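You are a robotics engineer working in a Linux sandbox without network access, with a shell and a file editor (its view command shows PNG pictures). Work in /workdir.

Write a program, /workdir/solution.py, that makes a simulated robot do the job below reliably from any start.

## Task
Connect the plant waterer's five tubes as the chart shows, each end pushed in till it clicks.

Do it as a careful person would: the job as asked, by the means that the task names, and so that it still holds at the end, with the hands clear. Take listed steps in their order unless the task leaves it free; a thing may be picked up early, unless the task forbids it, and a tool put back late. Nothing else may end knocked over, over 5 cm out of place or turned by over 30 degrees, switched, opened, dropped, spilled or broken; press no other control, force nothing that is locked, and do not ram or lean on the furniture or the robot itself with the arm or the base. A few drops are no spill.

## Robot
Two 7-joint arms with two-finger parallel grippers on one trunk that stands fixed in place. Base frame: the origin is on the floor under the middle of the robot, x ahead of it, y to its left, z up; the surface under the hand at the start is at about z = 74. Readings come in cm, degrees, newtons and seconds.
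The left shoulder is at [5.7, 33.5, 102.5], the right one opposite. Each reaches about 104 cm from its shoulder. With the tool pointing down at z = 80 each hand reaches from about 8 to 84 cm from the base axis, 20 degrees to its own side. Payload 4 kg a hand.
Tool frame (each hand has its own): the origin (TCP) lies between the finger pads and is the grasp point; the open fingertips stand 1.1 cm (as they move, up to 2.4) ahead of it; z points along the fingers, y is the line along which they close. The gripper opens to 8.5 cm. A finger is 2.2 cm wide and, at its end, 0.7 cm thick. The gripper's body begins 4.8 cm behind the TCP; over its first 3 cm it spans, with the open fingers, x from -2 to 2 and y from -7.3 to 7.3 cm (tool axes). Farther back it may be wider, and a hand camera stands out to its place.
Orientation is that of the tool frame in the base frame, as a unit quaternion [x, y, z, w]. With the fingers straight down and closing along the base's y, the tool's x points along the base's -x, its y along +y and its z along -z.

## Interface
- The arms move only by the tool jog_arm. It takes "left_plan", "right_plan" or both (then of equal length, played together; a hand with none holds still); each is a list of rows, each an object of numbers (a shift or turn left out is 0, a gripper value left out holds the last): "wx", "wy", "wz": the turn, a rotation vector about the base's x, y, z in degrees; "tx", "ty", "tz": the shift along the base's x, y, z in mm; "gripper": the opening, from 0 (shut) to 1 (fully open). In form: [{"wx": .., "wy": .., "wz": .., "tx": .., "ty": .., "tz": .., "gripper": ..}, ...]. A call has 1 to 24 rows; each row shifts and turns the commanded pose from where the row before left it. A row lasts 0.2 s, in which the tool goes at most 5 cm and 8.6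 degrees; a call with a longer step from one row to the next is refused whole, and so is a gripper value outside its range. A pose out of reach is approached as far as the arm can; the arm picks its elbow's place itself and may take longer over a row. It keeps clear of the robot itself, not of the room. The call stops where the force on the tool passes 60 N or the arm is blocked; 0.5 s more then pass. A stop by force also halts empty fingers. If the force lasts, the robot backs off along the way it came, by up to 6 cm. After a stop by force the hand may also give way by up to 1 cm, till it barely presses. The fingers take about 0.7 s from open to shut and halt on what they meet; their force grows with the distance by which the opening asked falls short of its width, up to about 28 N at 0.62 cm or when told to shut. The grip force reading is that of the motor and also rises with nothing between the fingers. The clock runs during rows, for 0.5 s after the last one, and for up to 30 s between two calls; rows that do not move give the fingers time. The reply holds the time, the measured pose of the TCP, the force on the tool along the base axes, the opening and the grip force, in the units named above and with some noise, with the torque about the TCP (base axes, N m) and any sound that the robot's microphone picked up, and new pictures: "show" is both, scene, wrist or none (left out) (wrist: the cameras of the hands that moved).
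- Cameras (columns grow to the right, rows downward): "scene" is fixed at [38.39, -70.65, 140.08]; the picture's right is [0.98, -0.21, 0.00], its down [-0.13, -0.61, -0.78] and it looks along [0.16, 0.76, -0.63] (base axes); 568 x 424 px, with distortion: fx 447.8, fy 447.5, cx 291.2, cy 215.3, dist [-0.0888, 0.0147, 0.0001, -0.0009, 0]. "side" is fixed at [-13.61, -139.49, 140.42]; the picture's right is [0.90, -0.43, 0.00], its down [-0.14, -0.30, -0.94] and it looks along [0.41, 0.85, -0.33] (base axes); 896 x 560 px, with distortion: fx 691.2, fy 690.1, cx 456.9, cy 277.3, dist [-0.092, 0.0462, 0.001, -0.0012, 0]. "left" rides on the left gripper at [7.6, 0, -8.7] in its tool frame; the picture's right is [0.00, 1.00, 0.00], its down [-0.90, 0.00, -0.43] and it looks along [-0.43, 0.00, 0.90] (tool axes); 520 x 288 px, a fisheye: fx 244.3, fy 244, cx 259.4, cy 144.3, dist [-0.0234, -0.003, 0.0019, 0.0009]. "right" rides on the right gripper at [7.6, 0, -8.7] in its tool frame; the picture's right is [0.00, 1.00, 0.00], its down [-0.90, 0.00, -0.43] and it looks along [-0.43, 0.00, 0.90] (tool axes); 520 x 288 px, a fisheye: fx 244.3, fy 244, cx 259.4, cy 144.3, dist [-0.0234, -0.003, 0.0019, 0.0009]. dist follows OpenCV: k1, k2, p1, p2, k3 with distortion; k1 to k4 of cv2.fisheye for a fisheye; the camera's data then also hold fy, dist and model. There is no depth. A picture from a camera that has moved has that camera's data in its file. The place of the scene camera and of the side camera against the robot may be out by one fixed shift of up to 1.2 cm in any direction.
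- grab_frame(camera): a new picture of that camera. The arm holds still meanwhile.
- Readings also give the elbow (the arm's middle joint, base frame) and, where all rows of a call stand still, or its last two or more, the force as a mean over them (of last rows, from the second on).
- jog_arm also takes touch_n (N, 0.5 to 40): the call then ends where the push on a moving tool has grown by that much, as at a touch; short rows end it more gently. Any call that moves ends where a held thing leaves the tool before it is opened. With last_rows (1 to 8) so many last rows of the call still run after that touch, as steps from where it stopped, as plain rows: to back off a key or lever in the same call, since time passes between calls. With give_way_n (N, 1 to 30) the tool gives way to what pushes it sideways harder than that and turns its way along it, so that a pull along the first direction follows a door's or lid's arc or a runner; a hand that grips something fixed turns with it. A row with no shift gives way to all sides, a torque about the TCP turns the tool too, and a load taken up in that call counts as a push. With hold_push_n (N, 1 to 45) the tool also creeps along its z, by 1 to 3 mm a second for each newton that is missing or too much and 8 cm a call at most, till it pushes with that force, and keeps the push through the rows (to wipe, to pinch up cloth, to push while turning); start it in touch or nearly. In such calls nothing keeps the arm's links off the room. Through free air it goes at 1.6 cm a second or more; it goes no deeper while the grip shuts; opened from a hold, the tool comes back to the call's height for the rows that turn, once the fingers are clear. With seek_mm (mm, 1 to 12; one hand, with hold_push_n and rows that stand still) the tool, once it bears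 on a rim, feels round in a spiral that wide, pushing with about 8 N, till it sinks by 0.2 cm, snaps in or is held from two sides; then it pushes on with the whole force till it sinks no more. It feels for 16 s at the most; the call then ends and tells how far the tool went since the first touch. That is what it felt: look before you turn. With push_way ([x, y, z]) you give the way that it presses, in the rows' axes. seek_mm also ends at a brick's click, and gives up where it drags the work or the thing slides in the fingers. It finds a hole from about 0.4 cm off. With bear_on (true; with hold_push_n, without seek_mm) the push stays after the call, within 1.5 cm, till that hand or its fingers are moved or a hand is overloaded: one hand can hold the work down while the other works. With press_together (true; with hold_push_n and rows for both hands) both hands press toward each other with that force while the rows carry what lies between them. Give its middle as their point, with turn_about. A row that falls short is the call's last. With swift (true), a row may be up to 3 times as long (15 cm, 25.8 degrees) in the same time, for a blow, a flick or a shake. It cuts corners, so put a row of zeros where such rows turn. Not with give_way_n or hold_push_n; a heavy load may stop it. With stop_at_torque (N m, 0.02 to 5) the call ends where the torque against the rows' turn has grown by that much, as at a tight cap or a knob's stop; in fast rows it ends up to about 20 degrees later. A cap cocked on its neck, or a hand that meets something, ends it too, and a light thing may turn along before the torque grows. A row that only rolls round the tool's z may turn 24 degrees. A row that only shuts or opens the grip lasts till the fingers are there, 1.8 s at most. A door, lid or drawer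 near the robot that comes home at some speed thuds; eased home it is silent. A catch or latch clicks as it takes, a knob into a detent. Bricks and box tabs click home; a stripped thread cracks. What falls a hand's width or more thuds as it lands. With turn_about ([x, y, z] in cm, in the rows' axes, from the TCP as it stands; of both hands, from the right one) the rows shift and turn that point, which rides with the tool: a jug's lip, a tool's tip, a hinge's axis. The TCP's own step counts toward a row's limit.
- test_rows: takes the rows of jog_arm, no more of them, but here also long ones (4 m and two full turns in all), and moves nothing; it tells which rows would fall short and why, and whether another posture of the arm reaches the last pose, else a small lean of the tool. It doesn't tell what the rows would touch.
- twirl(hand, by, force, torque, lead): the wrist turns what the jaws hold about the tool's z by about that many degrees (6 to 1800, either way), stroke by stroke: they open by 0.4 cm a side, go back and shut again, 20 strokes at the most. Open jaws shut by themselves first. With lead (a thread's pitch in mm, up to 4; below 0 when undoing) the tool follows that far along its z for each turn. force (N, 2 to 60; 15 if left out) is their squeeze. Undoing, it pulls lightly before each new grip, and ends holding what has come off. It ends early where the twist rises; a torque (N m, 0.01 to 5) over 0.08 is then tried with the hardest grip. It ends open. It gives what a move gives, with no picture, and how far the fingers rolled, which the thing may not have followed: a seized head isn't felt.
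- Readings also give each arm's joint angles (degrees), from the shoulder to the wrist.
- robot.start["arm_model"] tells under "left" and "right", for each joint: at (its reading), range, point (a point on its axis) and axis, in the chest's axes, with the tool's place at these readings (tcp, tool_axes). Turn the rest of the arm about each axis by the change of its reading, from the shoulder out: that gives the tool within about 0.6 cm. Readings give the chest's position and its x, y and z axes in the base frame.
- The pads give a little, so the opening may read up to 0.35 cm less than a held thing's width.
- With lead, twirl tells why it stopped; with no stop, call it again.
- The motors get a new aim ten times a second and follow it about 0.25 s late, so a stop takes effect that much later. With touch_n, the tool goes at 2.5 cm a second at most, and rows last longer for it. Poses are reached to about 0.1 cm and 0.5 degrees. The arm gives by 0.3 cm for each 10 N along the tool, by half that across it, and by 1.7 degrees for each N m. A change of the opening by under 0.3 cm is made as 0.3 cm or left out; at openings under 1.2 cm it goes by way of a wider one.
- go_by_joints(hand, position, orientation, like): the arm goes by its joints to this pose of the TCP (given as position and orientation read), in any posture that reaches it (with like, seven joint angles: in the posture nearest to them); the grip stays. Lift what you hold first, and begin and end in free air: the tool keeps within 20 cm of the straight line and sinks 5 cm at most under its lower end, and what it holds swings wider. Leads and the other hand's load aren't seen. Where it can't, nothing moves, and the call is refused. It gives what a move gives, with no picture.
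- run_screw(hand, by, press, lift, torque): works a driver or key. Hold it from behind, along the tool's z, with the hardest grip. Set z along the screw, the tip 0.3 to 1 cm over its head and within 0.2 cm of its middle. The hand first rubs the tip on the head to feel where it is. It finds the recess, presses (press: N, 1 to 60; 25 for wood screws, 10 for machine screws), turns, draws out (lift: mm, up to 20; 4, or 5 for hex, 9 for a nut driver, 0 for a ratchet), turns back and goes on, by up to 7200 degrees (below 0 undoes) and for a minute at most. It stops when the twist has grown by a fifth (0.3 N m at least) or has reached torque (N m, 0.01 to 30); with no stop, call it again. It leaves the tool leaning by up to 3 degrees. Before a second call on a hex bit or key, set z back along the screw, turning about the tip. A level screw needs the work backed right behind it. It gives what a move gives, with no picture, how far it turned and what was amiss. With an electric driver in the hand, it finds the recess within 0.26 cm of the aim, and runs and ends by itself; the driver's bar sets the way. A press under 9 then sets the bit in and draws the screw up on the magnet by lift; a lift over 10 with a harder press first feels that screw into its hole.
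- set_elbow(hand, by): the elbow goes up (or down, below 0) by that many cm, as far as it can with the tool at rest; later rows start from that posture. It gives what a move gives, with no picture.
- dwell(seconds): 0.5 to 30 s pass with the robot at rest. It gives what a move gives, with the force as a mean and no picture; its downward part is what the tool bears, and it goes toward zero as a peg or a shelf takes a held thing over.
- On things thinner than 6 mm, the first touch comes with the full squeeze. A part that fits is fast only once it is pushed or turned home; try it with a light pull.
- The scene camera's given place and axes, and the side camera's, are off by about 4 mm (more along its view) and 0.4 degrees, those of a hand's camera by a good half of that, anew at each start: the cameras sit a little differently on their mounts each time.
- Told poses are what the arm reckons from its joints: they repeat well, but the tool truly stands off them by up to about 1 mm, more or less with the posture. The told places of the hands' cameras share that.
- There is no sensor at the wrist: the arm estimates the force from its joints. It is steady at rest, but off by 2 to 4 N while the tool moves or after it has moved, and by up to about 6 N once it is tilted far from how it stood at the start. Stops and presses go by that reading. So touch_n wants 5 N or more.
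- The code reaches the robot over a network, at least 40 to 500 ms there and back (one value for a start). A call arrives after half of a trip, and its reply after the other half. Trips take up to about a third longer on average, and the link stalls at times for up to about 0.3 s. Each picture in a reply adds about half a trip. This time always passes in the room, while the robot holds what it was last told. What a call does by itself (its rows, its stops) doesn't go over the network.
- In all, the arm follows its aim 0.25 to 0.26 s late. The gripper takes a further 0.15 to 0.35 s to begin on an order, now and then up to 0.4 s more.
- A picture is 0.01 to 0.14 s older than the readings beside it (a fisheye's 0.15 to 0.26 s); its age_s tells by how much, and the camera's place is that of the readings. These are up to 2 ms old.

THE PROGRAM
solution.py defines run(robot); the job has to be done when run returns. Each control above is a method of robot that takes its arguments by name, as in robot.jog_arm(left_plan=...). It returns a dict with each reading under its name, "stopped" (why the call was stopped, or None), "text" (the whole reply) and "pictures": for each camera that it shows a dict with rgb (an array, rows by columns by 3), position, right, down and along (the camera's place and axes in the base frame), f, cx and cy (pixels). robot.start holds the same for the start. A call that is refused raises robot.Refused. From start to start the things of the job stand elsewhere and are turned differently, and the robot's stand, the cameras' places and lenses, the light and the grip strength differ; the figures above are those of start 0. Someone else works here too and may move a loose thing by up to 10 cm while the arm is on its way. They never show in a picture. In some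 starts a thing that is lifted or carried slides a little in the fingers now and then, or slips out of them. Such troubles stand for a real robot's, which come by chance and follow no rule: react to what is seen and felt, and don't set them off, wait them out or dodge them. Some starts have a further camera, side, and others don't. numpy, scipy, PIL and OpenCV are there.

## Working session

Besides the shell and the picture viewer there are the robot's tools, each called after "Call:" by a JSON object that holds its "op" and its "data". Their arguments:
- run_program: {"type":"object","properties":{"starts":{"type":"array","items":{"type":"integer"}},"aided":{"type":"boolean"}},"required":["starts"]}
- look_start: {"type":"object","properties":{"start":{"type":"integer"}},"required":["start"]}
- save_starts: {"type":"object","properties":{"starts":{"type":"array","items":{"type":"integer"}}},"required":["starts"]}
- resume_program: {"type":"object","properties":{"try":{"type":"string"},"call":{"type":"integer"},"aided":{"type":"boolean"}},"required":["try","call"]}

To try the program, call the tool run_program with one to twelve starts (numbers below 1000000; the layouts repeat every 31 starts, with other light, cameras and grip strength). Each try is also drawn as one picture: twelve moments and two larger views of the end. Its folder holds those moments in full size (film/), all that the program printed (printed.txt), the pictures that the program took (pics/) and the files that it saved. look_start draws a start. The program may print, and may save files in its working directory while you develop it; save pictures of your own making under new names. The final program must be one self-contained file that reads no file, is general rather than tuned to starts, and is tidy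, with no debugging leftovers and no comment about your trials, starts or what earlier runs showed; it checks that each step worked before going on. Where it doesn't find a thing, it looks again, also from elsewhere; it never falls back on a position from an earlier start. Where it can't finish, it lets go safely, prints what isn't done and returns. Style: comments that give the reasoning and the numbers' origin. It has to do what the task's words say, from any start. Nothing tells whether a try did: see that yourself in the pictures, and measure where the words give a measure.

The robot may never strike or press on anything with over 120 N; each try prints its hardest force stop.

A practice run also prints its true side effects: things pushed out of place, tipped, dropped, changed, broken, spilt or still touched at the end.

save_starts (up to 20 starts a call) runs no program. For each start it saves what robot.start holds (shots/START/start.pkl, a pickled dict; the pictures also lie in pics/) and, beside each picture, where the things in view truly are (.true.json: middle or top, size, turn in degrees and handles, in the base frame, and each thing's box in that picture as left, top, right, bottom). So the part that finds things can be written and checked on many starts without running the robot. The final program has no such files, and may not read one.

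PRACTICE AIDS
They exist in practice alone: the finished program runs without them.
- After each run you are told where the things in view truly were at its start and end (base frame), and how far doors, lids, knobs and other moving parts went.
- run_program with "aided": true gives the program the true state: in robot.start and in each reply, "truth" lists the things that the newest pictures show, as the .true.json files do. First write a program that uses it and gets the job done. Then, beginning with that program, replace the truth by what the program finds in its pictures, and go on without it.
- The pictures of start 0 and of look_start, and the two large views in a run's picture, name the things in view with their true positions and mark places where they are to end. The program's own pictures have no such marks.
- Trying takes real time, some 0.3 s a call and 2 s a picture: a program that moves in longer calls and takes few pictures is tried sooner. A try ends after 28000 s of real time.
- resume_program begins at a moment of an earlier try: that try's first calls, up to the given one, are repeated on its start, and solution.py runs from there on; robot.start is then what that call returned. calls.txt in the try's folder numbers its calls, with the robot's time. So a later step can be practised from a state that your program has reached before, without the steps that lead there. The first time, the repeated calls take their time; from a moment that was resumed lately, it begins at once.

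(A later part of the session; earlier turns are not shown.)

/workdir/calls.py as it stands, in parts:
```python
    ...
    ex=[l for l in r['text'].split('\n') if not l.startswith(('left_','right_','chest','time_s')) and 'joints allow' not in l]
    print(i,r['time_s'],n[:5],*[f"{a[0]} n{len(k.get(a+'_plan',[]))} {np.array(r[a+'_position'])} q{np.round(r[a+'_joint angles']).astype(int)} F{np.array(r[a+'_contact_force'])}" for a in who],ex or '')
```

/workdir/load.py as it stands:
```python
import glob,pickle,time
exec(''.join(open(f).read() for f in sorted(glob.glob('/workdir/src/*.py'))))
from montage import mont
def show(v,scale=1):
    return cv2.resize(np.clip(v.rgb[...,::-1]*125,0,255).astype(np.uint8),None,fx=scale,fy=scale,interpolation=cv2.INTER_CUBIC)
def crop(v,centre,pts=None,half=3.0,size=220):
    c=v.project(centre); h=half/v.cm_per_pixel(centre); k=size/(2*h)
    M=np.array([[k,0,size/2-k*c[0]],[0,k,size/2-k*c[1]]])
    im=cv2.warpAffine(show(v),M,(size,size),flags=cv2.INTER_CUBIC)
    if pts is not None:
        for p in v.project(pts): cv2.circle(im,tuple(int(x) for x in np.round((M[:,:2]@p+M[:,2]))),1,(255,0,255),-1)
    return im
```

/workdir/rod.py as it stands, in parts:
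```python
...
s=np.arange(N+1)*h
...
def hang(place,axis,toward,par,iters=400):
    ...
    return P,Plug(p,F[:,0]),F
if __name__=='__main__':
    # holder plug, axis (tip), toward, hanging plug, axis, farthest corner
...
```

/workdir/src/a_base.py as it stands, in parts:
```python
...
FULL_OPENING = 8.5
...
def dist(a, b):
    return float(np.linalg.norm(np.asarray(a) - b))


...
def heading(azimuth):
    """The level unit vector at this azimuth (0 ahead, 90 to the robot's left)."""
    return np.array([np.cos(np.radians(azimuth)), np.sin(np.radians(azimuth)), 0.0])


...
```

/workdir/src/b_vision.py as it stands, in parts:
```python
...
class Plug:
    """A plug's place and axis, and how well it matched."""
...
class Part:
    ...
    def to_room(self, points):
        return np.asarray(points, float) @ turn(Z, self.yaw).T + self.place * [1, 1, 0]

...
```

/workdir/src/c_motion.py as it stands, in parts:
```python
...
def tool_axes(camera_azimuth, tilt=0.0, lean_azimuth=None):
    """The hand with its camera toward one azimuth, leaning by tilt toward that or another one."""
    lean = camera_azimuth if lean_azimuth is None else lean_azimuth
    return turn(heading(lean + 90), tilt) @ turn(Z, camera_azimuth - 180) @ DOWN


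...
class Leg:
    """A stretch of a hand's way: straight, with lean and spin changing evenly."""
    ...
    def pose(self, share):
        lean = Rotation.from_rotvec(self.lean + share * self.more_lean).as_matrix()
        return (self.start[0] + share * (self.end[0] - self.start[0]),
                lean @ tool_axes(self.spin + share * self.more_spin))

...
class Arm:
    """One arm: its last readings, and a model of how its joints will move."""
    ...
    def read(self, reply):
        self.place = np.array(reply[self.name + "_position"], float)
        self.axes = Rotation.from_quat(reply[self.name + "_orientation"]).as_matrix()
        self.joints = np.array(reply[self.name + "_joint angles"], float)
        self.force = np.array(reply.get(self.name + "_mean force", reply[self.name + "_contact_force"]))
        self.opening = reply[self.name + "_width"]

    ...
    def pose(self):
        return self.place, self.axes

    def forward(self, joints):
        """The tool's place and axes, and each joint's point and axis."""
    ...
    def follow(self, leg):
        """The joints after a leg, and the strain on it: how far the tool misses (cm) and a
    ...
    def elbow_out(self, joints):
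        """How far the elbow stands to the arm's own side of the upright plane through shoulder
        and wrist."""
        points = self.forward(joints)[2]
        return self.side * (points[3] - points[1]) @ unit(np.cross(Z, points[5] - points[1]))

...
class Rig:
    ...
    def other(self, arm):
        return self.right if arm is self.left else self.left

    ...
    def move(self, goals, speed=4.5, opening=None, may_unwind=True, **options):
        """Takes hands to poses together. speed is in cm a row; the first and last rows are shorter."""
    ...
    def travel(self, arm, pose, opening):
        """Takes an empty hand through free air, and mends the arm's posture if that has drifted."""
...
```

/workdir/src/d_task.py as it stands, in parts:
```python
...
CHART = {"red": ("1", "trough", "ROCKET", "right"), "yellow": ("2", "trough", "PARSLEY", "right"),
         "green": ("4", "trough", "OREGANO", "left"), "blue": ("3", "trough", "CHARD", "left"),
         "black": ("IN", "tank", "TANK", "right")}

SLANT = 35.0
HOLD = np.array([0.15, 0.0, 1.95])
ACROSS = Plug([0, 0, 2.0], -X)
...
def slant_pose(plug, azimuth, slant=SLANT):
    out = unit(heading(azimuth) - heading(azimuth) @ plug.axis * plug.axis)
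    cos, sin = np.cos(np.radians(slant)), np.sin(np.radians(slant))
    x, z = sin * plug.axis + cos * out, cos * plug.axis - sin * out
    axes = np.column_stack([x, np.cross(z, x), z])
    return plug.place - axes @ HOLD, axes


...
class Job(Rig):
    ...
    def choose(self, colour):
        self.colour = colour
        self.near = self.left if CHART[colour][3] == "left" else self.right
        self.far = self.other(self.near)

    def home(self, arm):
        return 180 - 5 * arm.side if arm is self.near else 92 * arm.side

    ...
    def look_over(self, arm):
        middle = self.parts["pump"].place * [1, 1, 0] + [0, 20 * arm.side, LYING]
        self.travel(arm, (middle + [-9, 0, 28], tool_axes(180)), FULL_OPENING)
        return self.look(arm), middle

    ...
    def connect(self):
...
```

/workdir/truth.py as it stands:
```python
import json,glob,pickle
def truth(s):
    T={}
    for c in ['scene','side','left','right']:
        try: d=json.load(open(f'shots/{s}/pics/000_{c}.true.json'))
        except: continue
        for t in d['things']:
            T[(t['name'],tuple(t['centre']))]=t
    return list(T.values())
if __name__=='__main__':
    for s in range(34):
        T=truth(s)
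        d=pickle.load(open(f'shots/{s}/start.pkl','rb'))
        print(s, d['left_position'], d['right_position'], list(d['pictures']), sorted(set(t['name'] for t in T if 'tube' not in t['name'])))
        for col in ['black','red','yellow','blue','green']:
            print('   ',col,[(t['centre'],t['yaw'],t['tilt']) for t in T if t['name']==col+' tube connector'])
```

```bash
cd /workdir && python3 truth.py | head -42 | cut -c1-330; python3 - <<'E'
import pickle,numpy as np
st=pickle.load(open('shots/0/start.pkl','rb'))
print(st['arm_model']['left'].keys())
from truth import truth
for t in truth(2):
    if 'tube' not in t['name'] or 'red' in t['name']: print(t)
E
```

```text
0 [51.81, 33.68, 100.41] [50.57, -19.91, 104.04] ['scene', 'right', 'left', 'side'] []
    black [([53.5, 24.5, 74.7], -85.0, 90), ([53.9, 20.1, 74.7], -85.0, 90)]
    red [([48.2, -16.2, 74.7], -96.0, 90), ([47.8, -20.6, 74.7], -96.0, 90)]
    yellow [([53.4, -26.9, 74.7], -118.0, 90), ([51.4, -30.8, 74.7], -118.0, 90)]
    blue [([61.3, 33.8, 74.7], -113.0, 90), ([59.6, 29.7, 74.7], -113.0, 90)]
    green [([47.0, 16.7, 74.7], -86.0, 90), ([47.4, 12.3, 74.7], -86.0, 90)]
1 [52.56, 53.84, 100.85] [37.48, -3.35, 109.08] ['scene', 'right', 'left', 'side'] []
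    black [([43.5, 34.4, 74.7], -77.0, 90), ([44.5, 30.1, 74.7], -77.0, 90)]
    red [([44.1, -4.8, 74.7], -89.0, 90), ([43.8, -9.7, 74.7], -93.0, 88)]
    yellow [([44.8, -14.1, 74.7], -128.0, 90), ([40.0, -19.0, 74.7], -139.0, 90)]
    blue [([49.5, 42.7, 74.7], -86.0, 90), ([49.8, 38.3, 74.7], -86.0, 90)]
    green [([47.0, 26.2, 74.7], -89.0, 90), ([47.1, 21.8, 74.7], -89.0, 90)]
2 [43.96, 13.46, 105.85] [49.9, -21.63, 106.25] ['scene', 'right', 'left', 'side'] ['sealed water tank']
    black [([45.9, 20.2, 74.7], -89.0, 90), ([46.0, 15.7, 74.7], -89.0, 90)]
    red [([47.8, -20.7, 74.7], -83.0, 90), ([48.3, -25.1, 74.7], -83.0, 90)]
    yellow [([36.3, -33.2, 74.7], -75.0, 90), ([37.4, -37.4, 74.7], -75.0, 90)]
    blue [([48.5, 28.1, 74.7], -98.0, 90), ([48.0, 23.7, 74.7], -97.0, 90)]
    green [([44.7, 11.3, 74.7], -84.0, 90), ([45.1, 6.9, 74.7], -84.0, 90)]
3 [42.72, 17.09, 106.88] [49.64, -22.12, 100.33] ['scene', 'right', 'left', 'side'] ['herb trough']
    black [([45.0, 25.0, 74.9], 134.0, 78), ([44.7, 20.0, 74.7], 69.0, 92)]
    red [([45.6, -16.5, 74.7], -66.0, 90), ([47.4, -20.6, 74.7], -66.0, 90)]
    yellow [([53.3, -28.0, 74.7], -94.0, 90), ([53.0, -32.4, 74.7], -94.0, 90)]
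    blue [([50.6, 32.0, 74.7], -118.0, 90), ([49.7, 30.4, 74.7], -105.0, 90)]
    green [([42.3, 14.3, 74.7], -107.0, 90), ([41.0, 10.1, 74.7], -107.0, 90)]
4 [39.11, 24.16, 110.2] [44.94, -10.07, 105.54] ['scene', 'right', 'left', 'side'] ['drip pump']
    black [([51.6, 31.2, 74.7], -86.0, 88), ([51.6, 25.5, 74.7], -92.0, 90)]
    red [([45.7, -9.3, 74.7], -64.0, 90), ([47.5, -12.3, 74.7], -58.0, 90)]
    yellow [([46.8, -21.1, 74.7], 119.0, 90), ([47.2, -25.0, 74.8], 78.0, 97)]
    blue [([54.5, 38.1, 74.7], -71.0, 90), ([55.8, 33.9, 74.7], -71.0, 90)]
    green [([45.8, 20.7, 74.7], -86.0, 90), ([46.1, 16.3, 74.7], -86.0, 90)]
5 [50.35, 20.36, 103.56] [44.29, -12.42, 108.71] ['scene', 'right', 'left', 'side'] ['sealed water tank']
    black [([46.4, 23.5, 74.7], -95.0, 90), ([46.0, 19.1, 74.7], -95.0, 90)]
    red [([45.0, -15.2, 74.7], -86.0, 90), ([45.3, -19.6, 74.7], -86.0, 90)]
    yellow [([51.4, -26.7, 74.7], -110.0, 90), ([49.9, -30.8, 74.7], -109.0, 90)]
    blue [([48.8, 33.6, 74.7], -95.0, 90), ([48.4, 29.2, 74.7], -95.0, 90)]
    green [([47.8, 15.8, 74.7], -95.0, 90), ([47.5, 11.4, 74.7], -94.0, 90)]
6 [43.88, 13.88, 107.79] [48.94, -23.61, 101.6] ['scene', 'right', 'left', 'side'] ['herb trough']
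    black [([43.3, 19.2, 74.7], -97.0, 90), ([42.8, 14.9, 74.7], -97.0, 90)]
    red [([48.5, -20.9, 74.7], -104.0, 90), ([47.4, -25.2, 74.7], -104.0, 90)]
    yellow [([47.9, -30.9, 74.7], -97.0, 90), ([47.4, -35.2, 74.7], -97.0, 90)]
    blue [([48.5, 28.6, 74.7], -103.0, 90), ([47.5, 24.3, 74.7], -103.0, 90)]
    green [([44.0, 10.7, 74.7], -104.0, 90), ([42.9, 6.4, 74.7], -104.0, 90)]
dict_keys(['at', 'range', 'point', 'axis', 'slides', 'tcp', 'tool_axes'])
{'name': 'red tube', 'centre': [38.7, -24.2, 74.4], 'corners': [[32.7, -23.6, 74.2], [32.7, -26.5, 74.2], [46.4, -25.4, 74.7], [45.8, -21.0, 74.7]], 'top_z': 74.7, 'box': [219, -25, 265, 60]}
{'name': 'red tube connector', 'centre': [47.8, -20.7, 74.7], 'size': [1.4, 1.4, 4.2], 'yaw': -83.0, 'tilt': 90, 'foot_top_z': [74.0, 75.4], 'box': [259, 54, 270, 79]}
{'name': 'red tube connector', 'centre': [48.3, -25.1, 74.7], 'size': [1.4, 1.4, 4.2], 'yaw': -83.0, 'tilt': 90, 'foot_top_z': [74.0, 75.4], 'box': [232, 58, 244, 83]}
{'name': 'sealed water tank', 'centre': [58.9, 18.7, 79.6], 'size': [11.4, 10.4, 11.2], 'yaw': -103.0, 'tilt': 0, 'foot_top_z': [74.0, 85.2], 'box': [417, 105, 487, 182]}
```

```bash
cd /workdir && cat > kin.py <<'E'
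"""Kinematic stand-in: runs the job's motions with the joint model, true plug places and a rod model."""
import sys, glob, pickle
exec(''.join(open(f).read() for f in sorted(glob.glob('/workdir/src/*.py'))))
from truth import truth
import rod
np.set_printoptions(precision=0,suppress=True,linewidth=200)
def dbg(*a): pass
def state(*a): pass
def true_held(*a): pass
def true_near(c,p): return p
def caps(a,q):
    p,ax,pts,_=a.forward(q); out=[]
    def seg(u,v,r,n=6):
        for t in np.linspace(0,1,n): out.append(np.r_[u+t*(v-u),r])
    seg(pts[1],pts[3],5,9); seg(pts[3],pts[5],4.8,8); seg(pts[5],p-14*ax[:,2],4.5)
    for y in(-3,3): seg(p+ax@[0,y,-5],p+ax@[0,y,-11],3,3); out.append(np.r_[p+ax@[-4.5,y,-12.5],2.2])
    seg(p+ax@[0,0,1],p+ax@[0,0,-3],2,3); out.append(np.r_[p+ax@[8.4,0,-9.7],2.7])
    return np.array(out)
class Fake:
    class Refused(Exception): pass
    def __init__(s,n,verbose):
        s.start=pickle.load(open(f'shots/{n}/start.pkl','rb')); s.A={k:Arm(k,s.start) for k in('left','right')}; s.t=0; s.v=verbose; s.notes=[]; s.gbj=0
        for a in s.A.values(): a.place,a.axes=a.forward(a.joints)[:2]; a.goal=a.pose
    def gap(s):
        a,b=[caps(x,x.joints) for x in s.A.values()]
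        return (np.linalg.norm(a[:,None,:3]-b[None,:,:3],axis=-1)-a[:,None,3]-b[None,:,3]).min()
    def reply(s,text=''):
        r={'text':text,'stopped':None,'time_s':s.t}
        for k,a in s.A.items():
            r.update({k+'_position':a.place,k+'_orientation':Rotation.from_matrix(a.axes).as_quat(),k+'_joint angles':a.joints,k+'_contact_force':[0,0,0],k+'_width':a.opening})
        return r
    def where(s):
        f=sys._getframe(); out=[]
        while f:
            if f.f_code.co_name in dir(Job) and f.f_code.co_name not in('call','jog','move','connect'): out.append(f'{f.f_code.co_name}:{f.f_lineno}')
            f=f.f_back
        return (s.job.colour or '')+' '+'<'.join(out[:3])
    def note(s,kind,who,q2,g,miss,extra=''):
        bad=q2<8 or g<1.0 or miss>0.3
        line=f'{s.where()} {kind} '+' '.join(f'{a.name[0]}{a.place} q{a.joints} out {a.elbow_out(a.joints):.0f}' for a in who)+f' q2min {q2:.0f} gap {g:.1f} miss {miss:.1f} {extra}'
        if s.v>1 or (bad or kind=='gbj') and s.v: print(('!! ' if bad else '   ')+line)
        if bad: s.notes.append(line)
    def jog_arm(s,left_plan=None,right_plan=None,**o):
        plans={s.A[k]:p for k,p in(('left',left_plan),('right',right_plan)) if p}; q2,g,miss=99,99,0
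        n=len(next(iter(plans.values()))); text=''
        if o.get('touch_n',0)>20: s.t+=3; return s.reply('heard: snap')
        for i in range(n):
            for a,rows in plans.items():
                w=rows[i]
                if 'gripper' in w: a.opening=max(w['gripper']*8.5,1.39)
                goal=(a.place+np.array([w.get(c,0) for c in('tx','ty','tz')])/10,Rotation.from_rotvec([w.get(c,0) for c in('wx','wy','wz')],degrees=True).as_matrix()@a.axes)
                a.joints=a.follow(Leg(a.pose,goal))[0]; p,ax=a.forward(a.joints)[:2]; a.place,a.axes=goal
                miss=max(miss,dist(p,goal[0])+20*Rotation.from_matrix(ax@goal[1].T).magnitude()); q2=min(q2,a.joints[1])
            if i%2 or i==n-1: g=min(g,s.gap())
        s.t+=0.2*n+0.8
        if n>2: s.note('jog',plans,q2,g,miss)
        return s.reply(text)
    def go_by_joints(s,hand,position,orientation,like):
        a=s.A[hand]; q0=a.joints; q1=np.array(like); g=99; P=[]
        for t in np.linspace(0,1,12):
            a.joints=q0+t*(q1-q0); g=min(g,s.gap()); P.append(a.forward(a.joints)[0])
        P=np.array(P); dev=np.linalg.norm(P-np.linspace(P[0],P[-1],12),axis=1).max()
        a.place,a.axes=np.array(position),Rotation.from_quat(orientation).as_matrix(); p,ax=a.forward(q1)[:2]
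        s.t+=2+abs(q1-q0).max()/22; s.gbj+=1
        s.note('gbj',[a],q1[1],g,dist(p,a.place),f'dev {dev:.0f} low {P[:,2].min()-min(P[0,2],P[-1,2]):.1f} dq {q1-q0}')
        return s.reply()
    def dwell(s,seconds): s.t+=seconds; return s.reply()
class Sim(Job):
    def survey(self):
        for a in self.arms: self.travel(a,(np.array([SURVEY[0],SURVEY[1]*a.side,SURVEY[2]]),tool_axes(180)),FULL_OPENING)
        self.move({a:(a.place,tool_axes(180,22)) for a in self.arms})
        g=np.mean([p.place for p in self.lying['green']],0); P=np.array([np.clip(g[0],36,53),g[1]-15,79]); r=self.rng
        for n,off,yaw in(('pump',(0,0,0),8),('trough',(14,-4,0),8),('tank',(14,24,0),20)):
            self.parts[n].place=P+off+r.uniform(-2,2,3)*(n!='pump'); self.parts[n].yaw=r.uniform(-yaw,yaw)
    def look(self,arm): self.looker=arm; return None
    def next_tube(self):
        c=self.todo[0]; arm=self.right if c in('red','yellow') else self.left
        self.look_over(arm); self.choose(c); self.sign=self.rng.choice([1,-1]); self.hung=None
        return arm,self.lying[c][self.rng.integers(2)]
def fake_find(views,colour,places,axes,most=2):
    job=JOB; holder=[a for a in job.arms if a.held]
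    if not holder: return [Plug(places.reshape(-1,3).mean(0)*[1,1,0]+[0,0,74.7],axes.mean(0)*[1,1,0],1)]
    h=holder[0]; p=h.to_room(h.held)
    toward=job.sign*h.axes[:,1] if h.held is ACROSS else h.axes@job.U
    P,pl,F=rod.hang(p.place,p.axis,toward,(70.3,97.1,0.7))
    if h.held is ACROSS: job.U=F[:,1]@slant_pose(pl,job.home(job.other(h)))[1]
    return [Plug(pl.place,pl.axis,1)]
find_plugs=fake_find
def refine_plug(views,colour,plug,*a,**k): return plug
def find_port(views,guess,*a,**k): return guess,1.0
def sim(n,verbose=1,todo=None):
    global JOB
    f=Fake(n,verbose); JOB=f.job=job=Sim(f); job.rng=np.random.default_rng(n); T=truth(n)
    job.lying={c:[Plug(t['centre'],heading(t['yaw']+90)) for t in T if t['name']==c+' tube connector'] for c in CHART}
    for c in CHART:
        while len(job.lying[c])<2: job.lying[c].append(job.lying[c][0] if job.lying[c] else Plug([48,25 if c in('black','blue','green') else -25,74.7],X))
    if todo: job.todo=todo
    job.survey()
    while job.todo: job.connect()
    print('start',n,'time',round(f.t),'gbj',f.gbj,'bad',len(f.notes),flush=True)
if __name__=='__main__':
    for n in eval(sys.argv[1]): sim(n,int(sys.argv[2]),sys.argv[3].split(',') if len(sys.argv)>3 else None)
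E
sed -i 's/^SLANT = 35.0/SLANT = 35.0\nSURVEY = (38, 16, 109.0)/' src/d_task.py
time python3 kin.py [2] 2 red,green,black | cut -c1-230
```

```text
    travel:699<survey:70 jog l[ 38.  16. 109.] q[ -2.   9. -35.  90.   5.  82. 146.] out 3 q2min 9 gap 26.5 miss 0.1 
    travel:699<survey:70 jog r[ 38. -16. 109.] q[-21.  15. -63.  90.  14.  84. 137.] out 8 q2min 15 gap 20.0 miss 0.0 
!!  survey:71 jog l[ 38.  16. 109.] q[ -2.  -6. -36. 107.  10.  60. 142.] out -3 r[ 38. -16. 109.] q[-34. -11. -60. 107.   0.  59. 153.] out -8 q2min -11 gap 20.0 miss 0.1 
    travel:693<look_over:792<next_tube:78 gbj r[ 36. -26. 103.] q[-55.  12. -79. 107.  13.  71. 152.] out 8 q2min 12 gap 20.0 miss 0.0 dev 1 low 0.0 dq [-21.  23. -20.   0.  13.  12.  -1.]
   red travel:693<park:788<pick_up:811 gbj l[ 42.  27. 114.] q[-58.  14. -65.  85.  -7.  86. -98.] out 8 q2min 14 gap 27.9 miss 0.0 dev 2 low -0.3 dq [ -56.   21.  -29.  -22.  -17.   26. -240.]
   red pick_up:813 jog r[ 48. -21. 101.] q[-23.  32. -63.  89.  29.  77. 143.] out 14 q2min 17 gap 39.7 miss 0.0 
   red pick_up:815 jog r[ 47. -18.  85.] q[-13.  44. -53. 103.  42.  55. 130.] out 16 q2min 34 gap 38.5 miss 0.0 
   red pick_up:815 jog r[ 48. -23.  85.] q[-21.  43. -53. 104.  42.  55. 135.] out 16 q2min 43 gap 42.2 miss 0.0 
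   red pick_up:826 jog r[ 48. -21.  79.] q[-14.  48. -48. 106.  48.  48. 128.] out 16 q2min 45 gap 41.0 miss 0.1 
   red pick_up:827 jog r[ 48. -21.  77.] q[-12.  51. -45. 107.  51.  45. 126.] out 16 q2min 49 gap 41.1 miss 0.0 
   red pick_up:834 jog r[ 48. -21. 103.] q[-23.  31. -64.  86.  28.  80. 144.] out 14 q2min 31 gap 39.7 miss 0.1 
   red pick_up:835 jog r[ 40. -24. 120.] q[-67.   9. -76.  79. -10.  93. 141.] out 6 q2min 9 gap 40.6 miss 0.0 
!! red take_hanging:853 jog r[ 39.  -0. 121.] q[-77. -50. -53.  75. -52.  98.   1.] out -22 q2min -50 gap 19.4 miss 0.1 
   red take_hanging:856 jog l[ 52.  11. 112.] q[ -30.   31.  -61.   77.   -5.   71. -115.] out 13 q2min 16 gap 11.8 miss 0.1 
   red take_hanging:856 jog l[ 44.  11. 112.] q[ -43.   21.  -69.   91.  -13.   67. -110.] out 11 q2min 21 gap 7.0 miss 0.0 
   red take_hanging:871 jog l[ 48.   8. 110.] q[ -20.   37.  -57.   71.   -5.   83. -127.] out 13 q2min 24 gap 7.9 miss 0.0 
   red take_hanging:871 jog l[ 52.   8. 108.] q[ -15.   44.  -54.   62.   -2.   87. -126.] out 12 q2min 39 gap 11.6 miss 0.0 
   red take_hanging:880 jog l[ 48.   5. 104.] q[ -15.   42.  -55.   76.   -3.   74. -127.] out 14 q2min 41 gap 9.2 miss 0.0 
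!! red let_hang:893 jog l[ 50.   6. 118.] q[  21.   37.  -39.   36.   26.  115. -145.] out 6 r[ 40.  -3. 108.] q[-75. -60. -58. 100. -58.  82.  12.] out -27 q2min -60 gap 3.1 miss 0.1 
!! red let_hang:899 jog r[ 35. -11. 114.] q[-68. -51. -44. 102. -47.  87.  19.] out -28 q2min -58 gap 7.2 miss 0.0 
!! red let_hang:900 jog r[ 35. -11. 114.] q[ -92.  -60.  -36.   95.  -58.  116. -143.] out -24 q2min -62 gap 10.9 miss 0.0 
!! red take_hanging:856 jog r[ 40.   1. 112.] q[ -88.  -74.  -35.   92.  -77.  109. -162.] out -20 q2min -74 gap 5.2 miss 0.0 
!! red take_hanging:856 jog r[ 41.  -7. 112.] q[ -91.  -70.  -34.  102.  -73.  107. -147.] out -23 q2min -73 gap 6.7 miss 0.0 
!! red take_hanging:871 jog r[ 44.  -7. 107.] q[ -96.  -67.  -44.  115.  -84.  105. -142.] out -28 q2min -70 gap 8.9 miss 0.0 
!! red take_hanging:871 jog r[ 44.  -3. 109.] q[ -93.  -70.  -43.  109.  -86.  105. -152.] out -27 q2min -70 gap 5.6 miss 0.0 
!! red take_hanging:880 jog r[ 47.  -3. 103.] q[ -97.  -74.  -50.  113.  -93.  101. -149.] out -28 q2min -74 gap 6.2 miss 0.0 
!! red plug_in:918 jog l[ 60.  -2. 104.] q[  -4.   50.  -55.   58.    9.   69. -119.] out 12 r[ 43.  -2. 104.] q[ -89.  -83.  -40.  102.  -77.  102. -168.] out -22 q2min -83 gap 4.7 miss 0.1 
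!! red plug_in:925 jog l[62. -3. 89.] q[  -4.   61.  -52.   66.   13.   54. -114.] out 14 r[43.  0. 87.] q[ -81.  -97.  -60.  113.  -89.   86. -173.] out -26 q2min -100 gap 10.3 miss 0.4 
!! red plug_in:925 jog l[58. -2. 89.] q[  -7.   57.  -53.   76.   13.   48. -116.] out 15 r[43. -4. 87.] q[ -82.  -97.  -59.  119.  -89.   86. -167.] out -27 q2min -97 gap 9.4 miss 0.0 
!! red plug_in:934 jog l[60. -4. 87.] q[  -4.   61.  -51.   72.   14.   48. -115.] out 15 r[44. -2. 84.] q[ -83. -100.  -62.  115.  -93.   85. -171.] out -27 q2min -100 gap 9.2 miss 0.0 
!! red plug_in:942 jog l[60. -0. 91.] q[  -8.   58.  -54.   72.   12.   53. -114.] out 15 r[41. -2. 89.] q[ -79.  -96.  -57.  116.  -86.   87. -172.] out -26 q2min -100 gap 10.3 miss 0.0 
!! red plug_in:943 jog l[ 60.  -0. 106.] q[  -6.   49.  -56.   56.    9.   73. -119.] out 12 r[ 41.  -2. 106.] q[ -82.  -77.  -45.  100.  -70.   95. -171.] out -24 q2min -93 gap 12.2 miss 0.1 
   red  jog l[ 42.  22. 114.] q[-62.  27. -80.  87.  -8.  81. -99.] out 15 q2min 27 gap 10.2 miss 0.0 
!! red  jog r[ 42. -22. 114.] q[ -91.  -55.  -38.  109.  -58.   89. -141.] out -28 q2min -75 gap 19.9 miss 0.0 
   red travel:693<look_over:792<next_tube:78 gbj l[ 36.  14. 103.] q[-15.  15. -58. 100.  14.  72. 133.] out 8 q2min 15 gap 20.6 miss 0.0 dev 2 low 0.0 dq [ 47. -12.  21.  13.  22.  -9. 232.]
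   green travel:693<park:788<pick_up:811 gbj r[ 42. -27. 114.] q[-58.  14. -65.  85.  -7.  86. -98.] out 8 q2min 14 gap 20.9 miss 0.0 dev 5 low 0.0 dq [ 33.  70. -27. -24.  51.  -2.  43.]
   green pick_up:813 jog l[ 45.   7. 101.] q[  4.  32. -50.  82.  25.  77. 119.] out 11 q2min 19 gap 25.8 miss 0.0 
   green pick_up:815 jog l[45.  9. 85.] q[  4.  41. -43. 100.  35.  53. 112.] out 13 q2min 33 gap 27.5 miss 0.0 
   green pick_up:815 jog l[45.  4. 85.] q[ 11.  44. -42.  94.  34.  56. 109.] out 13 q2min 42 gap 24.6 miss 0.0 
   green pick_up:826 jog l[45.  7. 79.] q[ 10.  47. -39. 100.  39.  47. 107.] out 13 q2min 45 gap 26.3 miss 0.1 
   green pick_up:827 jog l[45.  7. 77.] q[ 11.  50. -37. 100.  41.  44. 106.] out 13 q2min 48 gap 27.1 miss 0.0 
   green pick_up:834 jog l[ 45.   7. 103.] q[  4.  31. -51.  80.  24.  80. 120.] out 11 q2min 31 gap 25.8 miss 0.0 
!! green pick_up:835 jog l[ 40.  24. 120.] q[-51.   4. -53.  79. -16.  94. 147.] out 2 q2min 4 gap 28.9 miss 0.1 
!! green take_hanging:853 jog l[ 39.   0. 121.] q[-67. -33. -77.  74. -25.  82. -18.] out -19 q2min -33 gap 19.4 miss 0.1 
   green take_hanging:856 jog r[ 44. -11. 112.] q[ -42.   20.  -67.   91.  -15.   67. -109.] out 11 q2min 15 gap 7.0 miss 0.1 
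   green take_hanging:856 jog r[ 52. -11. 112.] q[ -30.   30.  -60.   77.   -6.   71. -114.] out 12 q2min 22 gap 10.3 miss 0.0 
   green take_hanging:871 jog r[ 52.  -1. 108.] q[ -12.   45.  -54.   65.   -7.   76. -128.] out 13 q2min 32 gap 9.6 miss 0.0 
   green take_hanging:871 jog r[ 48.  -1. 109.] q[ -15.   39.  -57.   74.  -10.   73. -128.] out 13 q2min 39 gap 5.2 miss 0.0 
   green take_hanging:880 jog r[ 49.   3. 104.] q[ -10.   44.  -54.   76.   -8.   64. -128.] out 14 q2min 42 gap 6.9 miss 0.0 
!! green let_hang:893 jog l[ 40.   3. 108.] q[-64. -37. -80. 100. -30.  59. -12.] out -22 r[ 50.  -6. 118.] q[  22.   37.  -36.   36.   24.  114. -144.] out 5 q2min -37 gap 2.1 miss 0.1 
!! green let_hang:899 jog l[ 35.  11. 114.] q[-45. -32. -56. 102. -22.  67.  -9.] out -22 q2min -36 gap 7.2 miss 0.0 
!! green let_hang:900 jog l[ 35.  11. 114.] q[ -87.  -57.  -40.   95.  -55.  110. -146.] out -25 q2min -57 gap 10.9 miss 0.1 
!! green take_hanging:856 jog l[ 41.   7. 112.] q[ -86.  -67.  -39.  102.  -69.  100. -149.] out -25 q2min -67 gap 7.8 miss 0.0 
!! green take_hanging:856 jog l[ 40.  -1. 112.] q[ -84.  -71.  -40.   92.  -73.  102. -163.] out -22 q2min -71 gap 5.2 miss 0.0 
!! green take_hanging:871 jog l[ 41.   1. 111.] q[ -83.  -68.  -40.  109.  -81.   98. -157.] out -27 q2min -70 gap 5.9 miss 0.1 
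!! green take_hanging:871 jog l[ 41.   6. 110.] q[ -86.  -65.  -40.  115.  -79.   97. -147.] out -28 q2min -67 gap 8.4 miss 0.0 
!! green take_hanging:880 jog l[ 45.   2. 106.] q[ -89.  -71.  -48.  114.  -88.   94. -152.] out -28 q2min -71 gap 5.5 miss 0.0 
!! green plug_in:918 jog l[ 42. -13. 104.] q[ -79.  -84.  -45.   86.  -87.   97. -173.] out -20 r[ 59. -16. 104.] q[ -26.   45.  -54.   68.    1.   73. -101.] out 13 q2min -90 gap 5.7 miss 9.2 
!! green plug_in:925 jog l[ 42. -11.  87.] q[ -71.  -83.  -79.  101.  -83.   65. -173.] out -28 r[ 57. -16.  89.] q[-28.  53. -51.  86.   4.  52. -96.] out 16 q2min -104 gap 12.5 miss 11.3 
!! green plug_in:925 jog l[ 41. -15.  87.] q[ -60.  -42. -119.  104.  -56.   15. -173.] out -18 r[ 61. -15.  89.] q[-24.  56. -50.  76.   5.  57. -96.] out 15 q2min -101 gap 7.4 miss 33.5 
!! green plug_in:934 jog l[ 43. -13.  84.] q[ -70.  -66. -104.  100.  -72.   38. -173.] out -24 r[ 59. -14.  87.] q[-24.  56. -49.  82.   5.  51. -96.] out 15 q2min -88 gap 13.7 miss 26.4 
!! green plug_in:942 jog l[ 40. -13.  89.] q[ -62.  -66.  -98.  102.  -68.   43. -173.] out -26 r[ 59. -17.  91.] q[-28.  53. -51.  80.   4.  58. -95.] out 15 q2min -89 gap 14.7 miss 18.0 
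!! green plug_in:943 jog l[ 40. -13. 106.] q[ -66.  -70.  -73.   85.  -59.   75. -173.] out -24 r[ 59. -17. 106.] q[ -27.   44.  -54.   65.    0.   78. -101.] out 13 q2min -111 gap 15.2 miss 16.6 
!! green  jog l[ 42.  22. 114.] q[ -96.  -53.  -36.  111.  -63.   96. -122.] out -29 q2min -81 gap 16.4 miss 1.9 
   green  jog r[ 42. -22. 114.] q[-59.  21. -69.  87. -15.  83. -92.] out 11 q2min 21 gap 28.7 miss 0.0 
   green travel:693<look_over:792<next_tube:78 gbj l[ 36.  14. 103.] q[-15.  15. -58. 100.  14.  72. 133.] out 8 q2min 15 gap 28.1 miss 0.0 dev 9 low 0.0 dq [ 82.  68. -22. -11.  76. -24. 255.]
   black travel:693<park:788<pick_up:811 gbj r[ 42. -27. 114.] q[ -99.   13. -123.   98.   18.   70.  159.] out 8 q2min 13 gap 26.9 miss 0.0 dev 1 low -0.5 dq [-40.  -8. -54.  11.  33. -13. 251.]
   black pick_up:813 jog l[ 46.  20. 101.] q[-18.  26. -53.  92.  21.  73. 141.] out 11 q2min 17 gap 32.8 miss 0.1 
   black pick_up:815 jog l[46. 23. 85.] q[-15.  37. -44. 109.  34.  48. 133.] out 13 q2min 27 gap 38.2 miss 0.0 
   black pick_up:815 jog l[46. 18. 85.] q[ -7.  38. -43. 106.  34.  50. 127.] out 13 q2min 37 gap 34.6 miss 0.0 
   black pick_up:826 jog l[46. 20. 79.] q[ -8.  43. -38. 110.  39.  41. 124.] out 13 q2min 39 gap 36.9 miss 0.1 
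   black pick_up:827 jog l[46. 20. 77.] q[ -6.  45. -35. 111.  42.  37. 122.] out 12 q2min 43 gap 37.9 miss 0.0 
   black pick_up:834 jog l[ 46.  20. 103.] q[-19.  25. -53.  89.  20.  76. 141.] out 10 q2min 25 gap 36.1 miss 0.1 
!! black pick_up:835 jog l[ 40.  24. 120.] q[-52.   4. -54.  79. -16.  94. 147.] out 2 q2min 4 gap 37.3 miss 0.1 
!! black take_hanging:853 jog l[ 51.  13. 121.] q[-20.  23. -44.  60. -11.  89.  63.] out 7 q2min 6 gap 31.8 miss 0.0 
!! black take_hanging:856 jog r[ 41.   7. 112.] q[ -90.  -19. -141.   83.   17.   60.  124.] out -7 q2min -19 gap 7.0 miss 0.0 
!! black take_hanging:856 jog r[ 42.  -1. 112.] q[ -88.   -9. -138.   95.   23.   56.  125.] out -5 q2min -16 gap 10.3 miss 0.0 
!! black take_hanging:871 jog r[ 51.  -1. 108.] q[-113.  -12. -144.  105.   -5.   24.  148.] out -5 q2min -12 gap 9.6 miss 0.0 
!! black take_hanging:871 jog r[ 51.   4. 109.] q[-107.  -15. -142.   98.   -2.   29.  141.] out -6 q2min -15 gap 5.2 miss 0.0 
!! black take_hanging:880 jog r[ 55.   4. 104.] q[-119.  -21. -150.  100.  -12.   20.  151.] out -6 q2min -21 gap 6.9 miss 0.1 
!! black let_hang:893 jog l[ 47.   9. 108.] q[-22.  20. -46.  92. -14.  61.  69.] out 8 r[ 40.  -2. 118.] q[-126.  -25. -150.   53.  -14.  107.  145.] out -5 q2min -25 gap 2.2 miss 0.1 
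   black let_hang:899 jog l[ 47.  14. 114.] q[-29.  16. -46.  82. -17.  76.  72.] out 7 q2min 16 gap 5.3 miss 0.0 
   black let_hang:900 jog l[ 47.  14. 114.] q[   0.   14.  -17.   76.  -15.   84. -107.] out 2 q2min 14 gap 6.6 miss 0.0 
   black take_hanging:856 jog l[ 51.   9. 112.] q[ -4.  20. -19.  79. -29.  74. -99.] out 3 q2min 16 gap 7.6 miss 0.0 
   black take_hanging:856 jog l[ 43.   8. 112.] q[ -6.   9. -20.  93. -32.  71. -97.] out 2 q2min 9 gap 5.3 miss 0.1 
   black take_hanging:871 jog l[ 46.   8. 111.] q[  -6.   23.  -19.   81.  -34.   83. -104.] out 4 q2min 13 gap 5.9 miss 0.1 
   black take_hanging:871 jog l[ 51.   8. 110.] q[  -4.   30.  -18.   72.  -32.   84. -105.] out 4 q2min 25 gap 8.4 miss 0.0 
   black take_hanging:880 jog l[ 47.   4. 106.] q[  -1.   28.  -20.   84.  -33.   73. -103.] out 5 q2min 27 gap 5.5 miss 0.0 
!! black plug_in:918 jog l[ 58.  21. 104.] q[-16.  36. -17.  70. -25.  81. -78.] out 4 r[ 43.   2. 104.] q[ -93.  -22. -140.   95.   20.   49.  111.] out -8 q2min -24 gap 6.9 miss 0.1 
!! black plug_in:925 jog l[60. 21. 92.] q[-15.  44. -17.  76. -25.  68. -72.] out 5 r[44.  4. 87.] q[ -95.  -40. -142.  106.   17.   25.  101.] out -12 q2min -40 gap 18.0 miss 0.1 
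!! black plug_in:925 jog l[56. 21. 92.] q[-17.  40. -18.  85. -26.  64. -69.] out 5 r[43. -0. 87.] q[ -94.  -38. -139.  113.   19.   20.  101.] out -12 q2min -40 gap 18.2 miss 0.0 
!! black plug_in:934 jog l[58. 20. 90.] q[-15.  44. -17.  83. -26.  62. -69.] out 5 r[45.  2. 84.] q[ -97.  -42. -141.  109.   18.   19.  101.] out -12 q2min -42 gap 16.1 miss 0.0 
!! black plug_in:942 jog l[58. 23. 94.] q[-18.  41. -17.  79. -25.  69. -70.] out 5 r[41.  2. 89.] q[ -91.  -37. -139.  110.   19.   26.  100.] out -12 q2min -43 gap 17.9 miss 0.0 
!! black plug_in:943 jog l[ 58.  23. 106.] q[-17.  35. -17.  66. -25.  85. -79.] out 4 r[ 41.   2. 106.] q[ -88.  -21. -138.   94.   20.   54.  110.] out -8 q2min -34 gap 20.7 miss 0.0 
   black  jog l[ 42.  22. 114.] q[-26.  11. -19.  88. -31.  90. -76.] out 2 q2min 11 gap 11.4 miss 0.1 
!! black  jog r[ 42. -22. 114.] q[ -87.   16. -135.  109.   44.   66.  114.] out 9 q2min -18 gap 17.2 miss 0.1 
start 2 time 317 gbj 6 bad 49
real	0m2.435s
user	0m2.517s
sys	0m0.060s
```

```bash
cd /workdir && cat > t21.py <<'E'
import kin
from kin import *
st=pickle.load(open('shots/0/start.pkl','rb')); A={n:Arm(n,st) for n in('left','right')}; a=A['left']
def posture(self,pose,out):
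    def misses(joints):
        place, axes = self.forward(joints)[:2]
        return np.r_[place - pose[0], 20 * Rotation.from_matrix(axes @ pose[1].T).as_rotvec(), 0.05 * (self.elbow_out(joints) - out)]
    bounds = self.limit[:, 0] + 4, self.limit[:, 1] - 4
    fits = [least_squares(misses, [0, 35, -30, 85, 10, 70, last], bounds=bounds, max_nfev=60) for last in (-120, 0, 120)]
    f=min(fits, key=lambda fit: fit.cost + 1e-7 * np.sum(fit.x[:3] ** 2)); return f.x,f.cost
poses={'survey':([38,16,109],tool_axes(180)),'survey22':([38,16,109],tool_axes(180,22)),'hold1near':([39,0,121.3],tool_axes(2,30,182)),'hold1near+6':([45,0,121.3],tool_axes(2,30,182)),
'hold1far':([51,13,121.3],tool_axes(275,30,95)),'hold2far':([50,6,117.5],tool_axes(102,-3)),'hold2near':([40,2,117.5],tool_axes(185,-3)),'viewnear':([41,0,112.5],tool_axes(175,35)),'viewfar':([44,11,112.5],tool_axes(92,35)),
'portnear':([36,-12,84],tool_axes(180,35)),'portfar':([66,-10,86],tool_axes(85,35))}
for n,(p,ax) in poses.items():
    print(f'{n:12s}',*[f'{q} z{a.forward(q)[2][3][2]:.0f}'+('!' if c>0.01 else '') for q,c in (posture(a,(np.array(p,float),ax),o) for o in(8,14,20))])
E
python3 t21.py
```

```text
survey       [-21.  15. -62.  90.  13.  84. 138.] z143 [-28.  24. -82.  89.  24.  87. 126.] z141 [-28.  35. -96.  89.  35.  94. 113.] z137
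survey22     [104. -13.  52. 109.  30.  67. 120.] z144 [ -50.   20. -111.  106.   40.   73.  110.] z142 [ -39.   29. -113.  106.   49.   82.   99.] z139
hold1near    [ 20.  17. -60.  72.  44.  92. -76.] z143 [ 13.  26. -83.  72.  57. 102. -84.] z141 [ 14.  35. -99.  72.  69. 113. -90.] z137
hold1near+6  [ 22.  20. -53.  67.  44.  90. -69.] z142 [ 13.  30. -79.  66.  61. 100. -77.] z139 [ 14.  40. -99.  66.  76. 113. -83.] z135
hold1far     [-21.  24. -49.  61.  -9.  89.  62.] z141 [-30.  34. -78.  60.  12.  89.  48.] z138 [ -27.   51. -113.   60.   44.   99.   27.] z130
hold2far     [  23.   35.  -28.   36.   19.  113. -142.] z137! [  21.   36.  -34.   37.   22.  113. -144.] z137! [  20.   36.  -38.   37.   25.  113. -145.] z137!
hold2near    [ 18.  29. -47.  52.  19. 107. 119.] z140 [ 11.  38. -77.  52.  37. 113. 106.] z136 [ 11.  38. -78.  52.  37. 113. 106.] z136!
viewnear     [ 12.  15. -62.  93.  48.  71. 100.] z143 [  4.  24. -81.  93.  59.  80.  93.] z141 [  4.  35. -95.  93.  69.  93.  86.] z137
viewfar      [ -36.   16.  -56.   91.  -21.   69. -103.] z143 [ -46.   25.  -77.   91.   -7.   66. -116.] z141 [ -47.   36.  -93.   90.   11.   66. -132.] z137
portnear     [ 59.  44. -24. 101.  69.  55.  52.] z133 [ 49.  49. -41. 101.  78.  66.  49.] z130 [  41.   57.  -58.  100.  -93.  -80. -134.] z126
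portfar      [  11.   66.  -35.   48.   -2.   58. -107.] z120 [   4.   78.  -76.   47.   44.   65. -127.] z112 [   3.   84.  -92.   47.   62.   71. -133.] z108!
```

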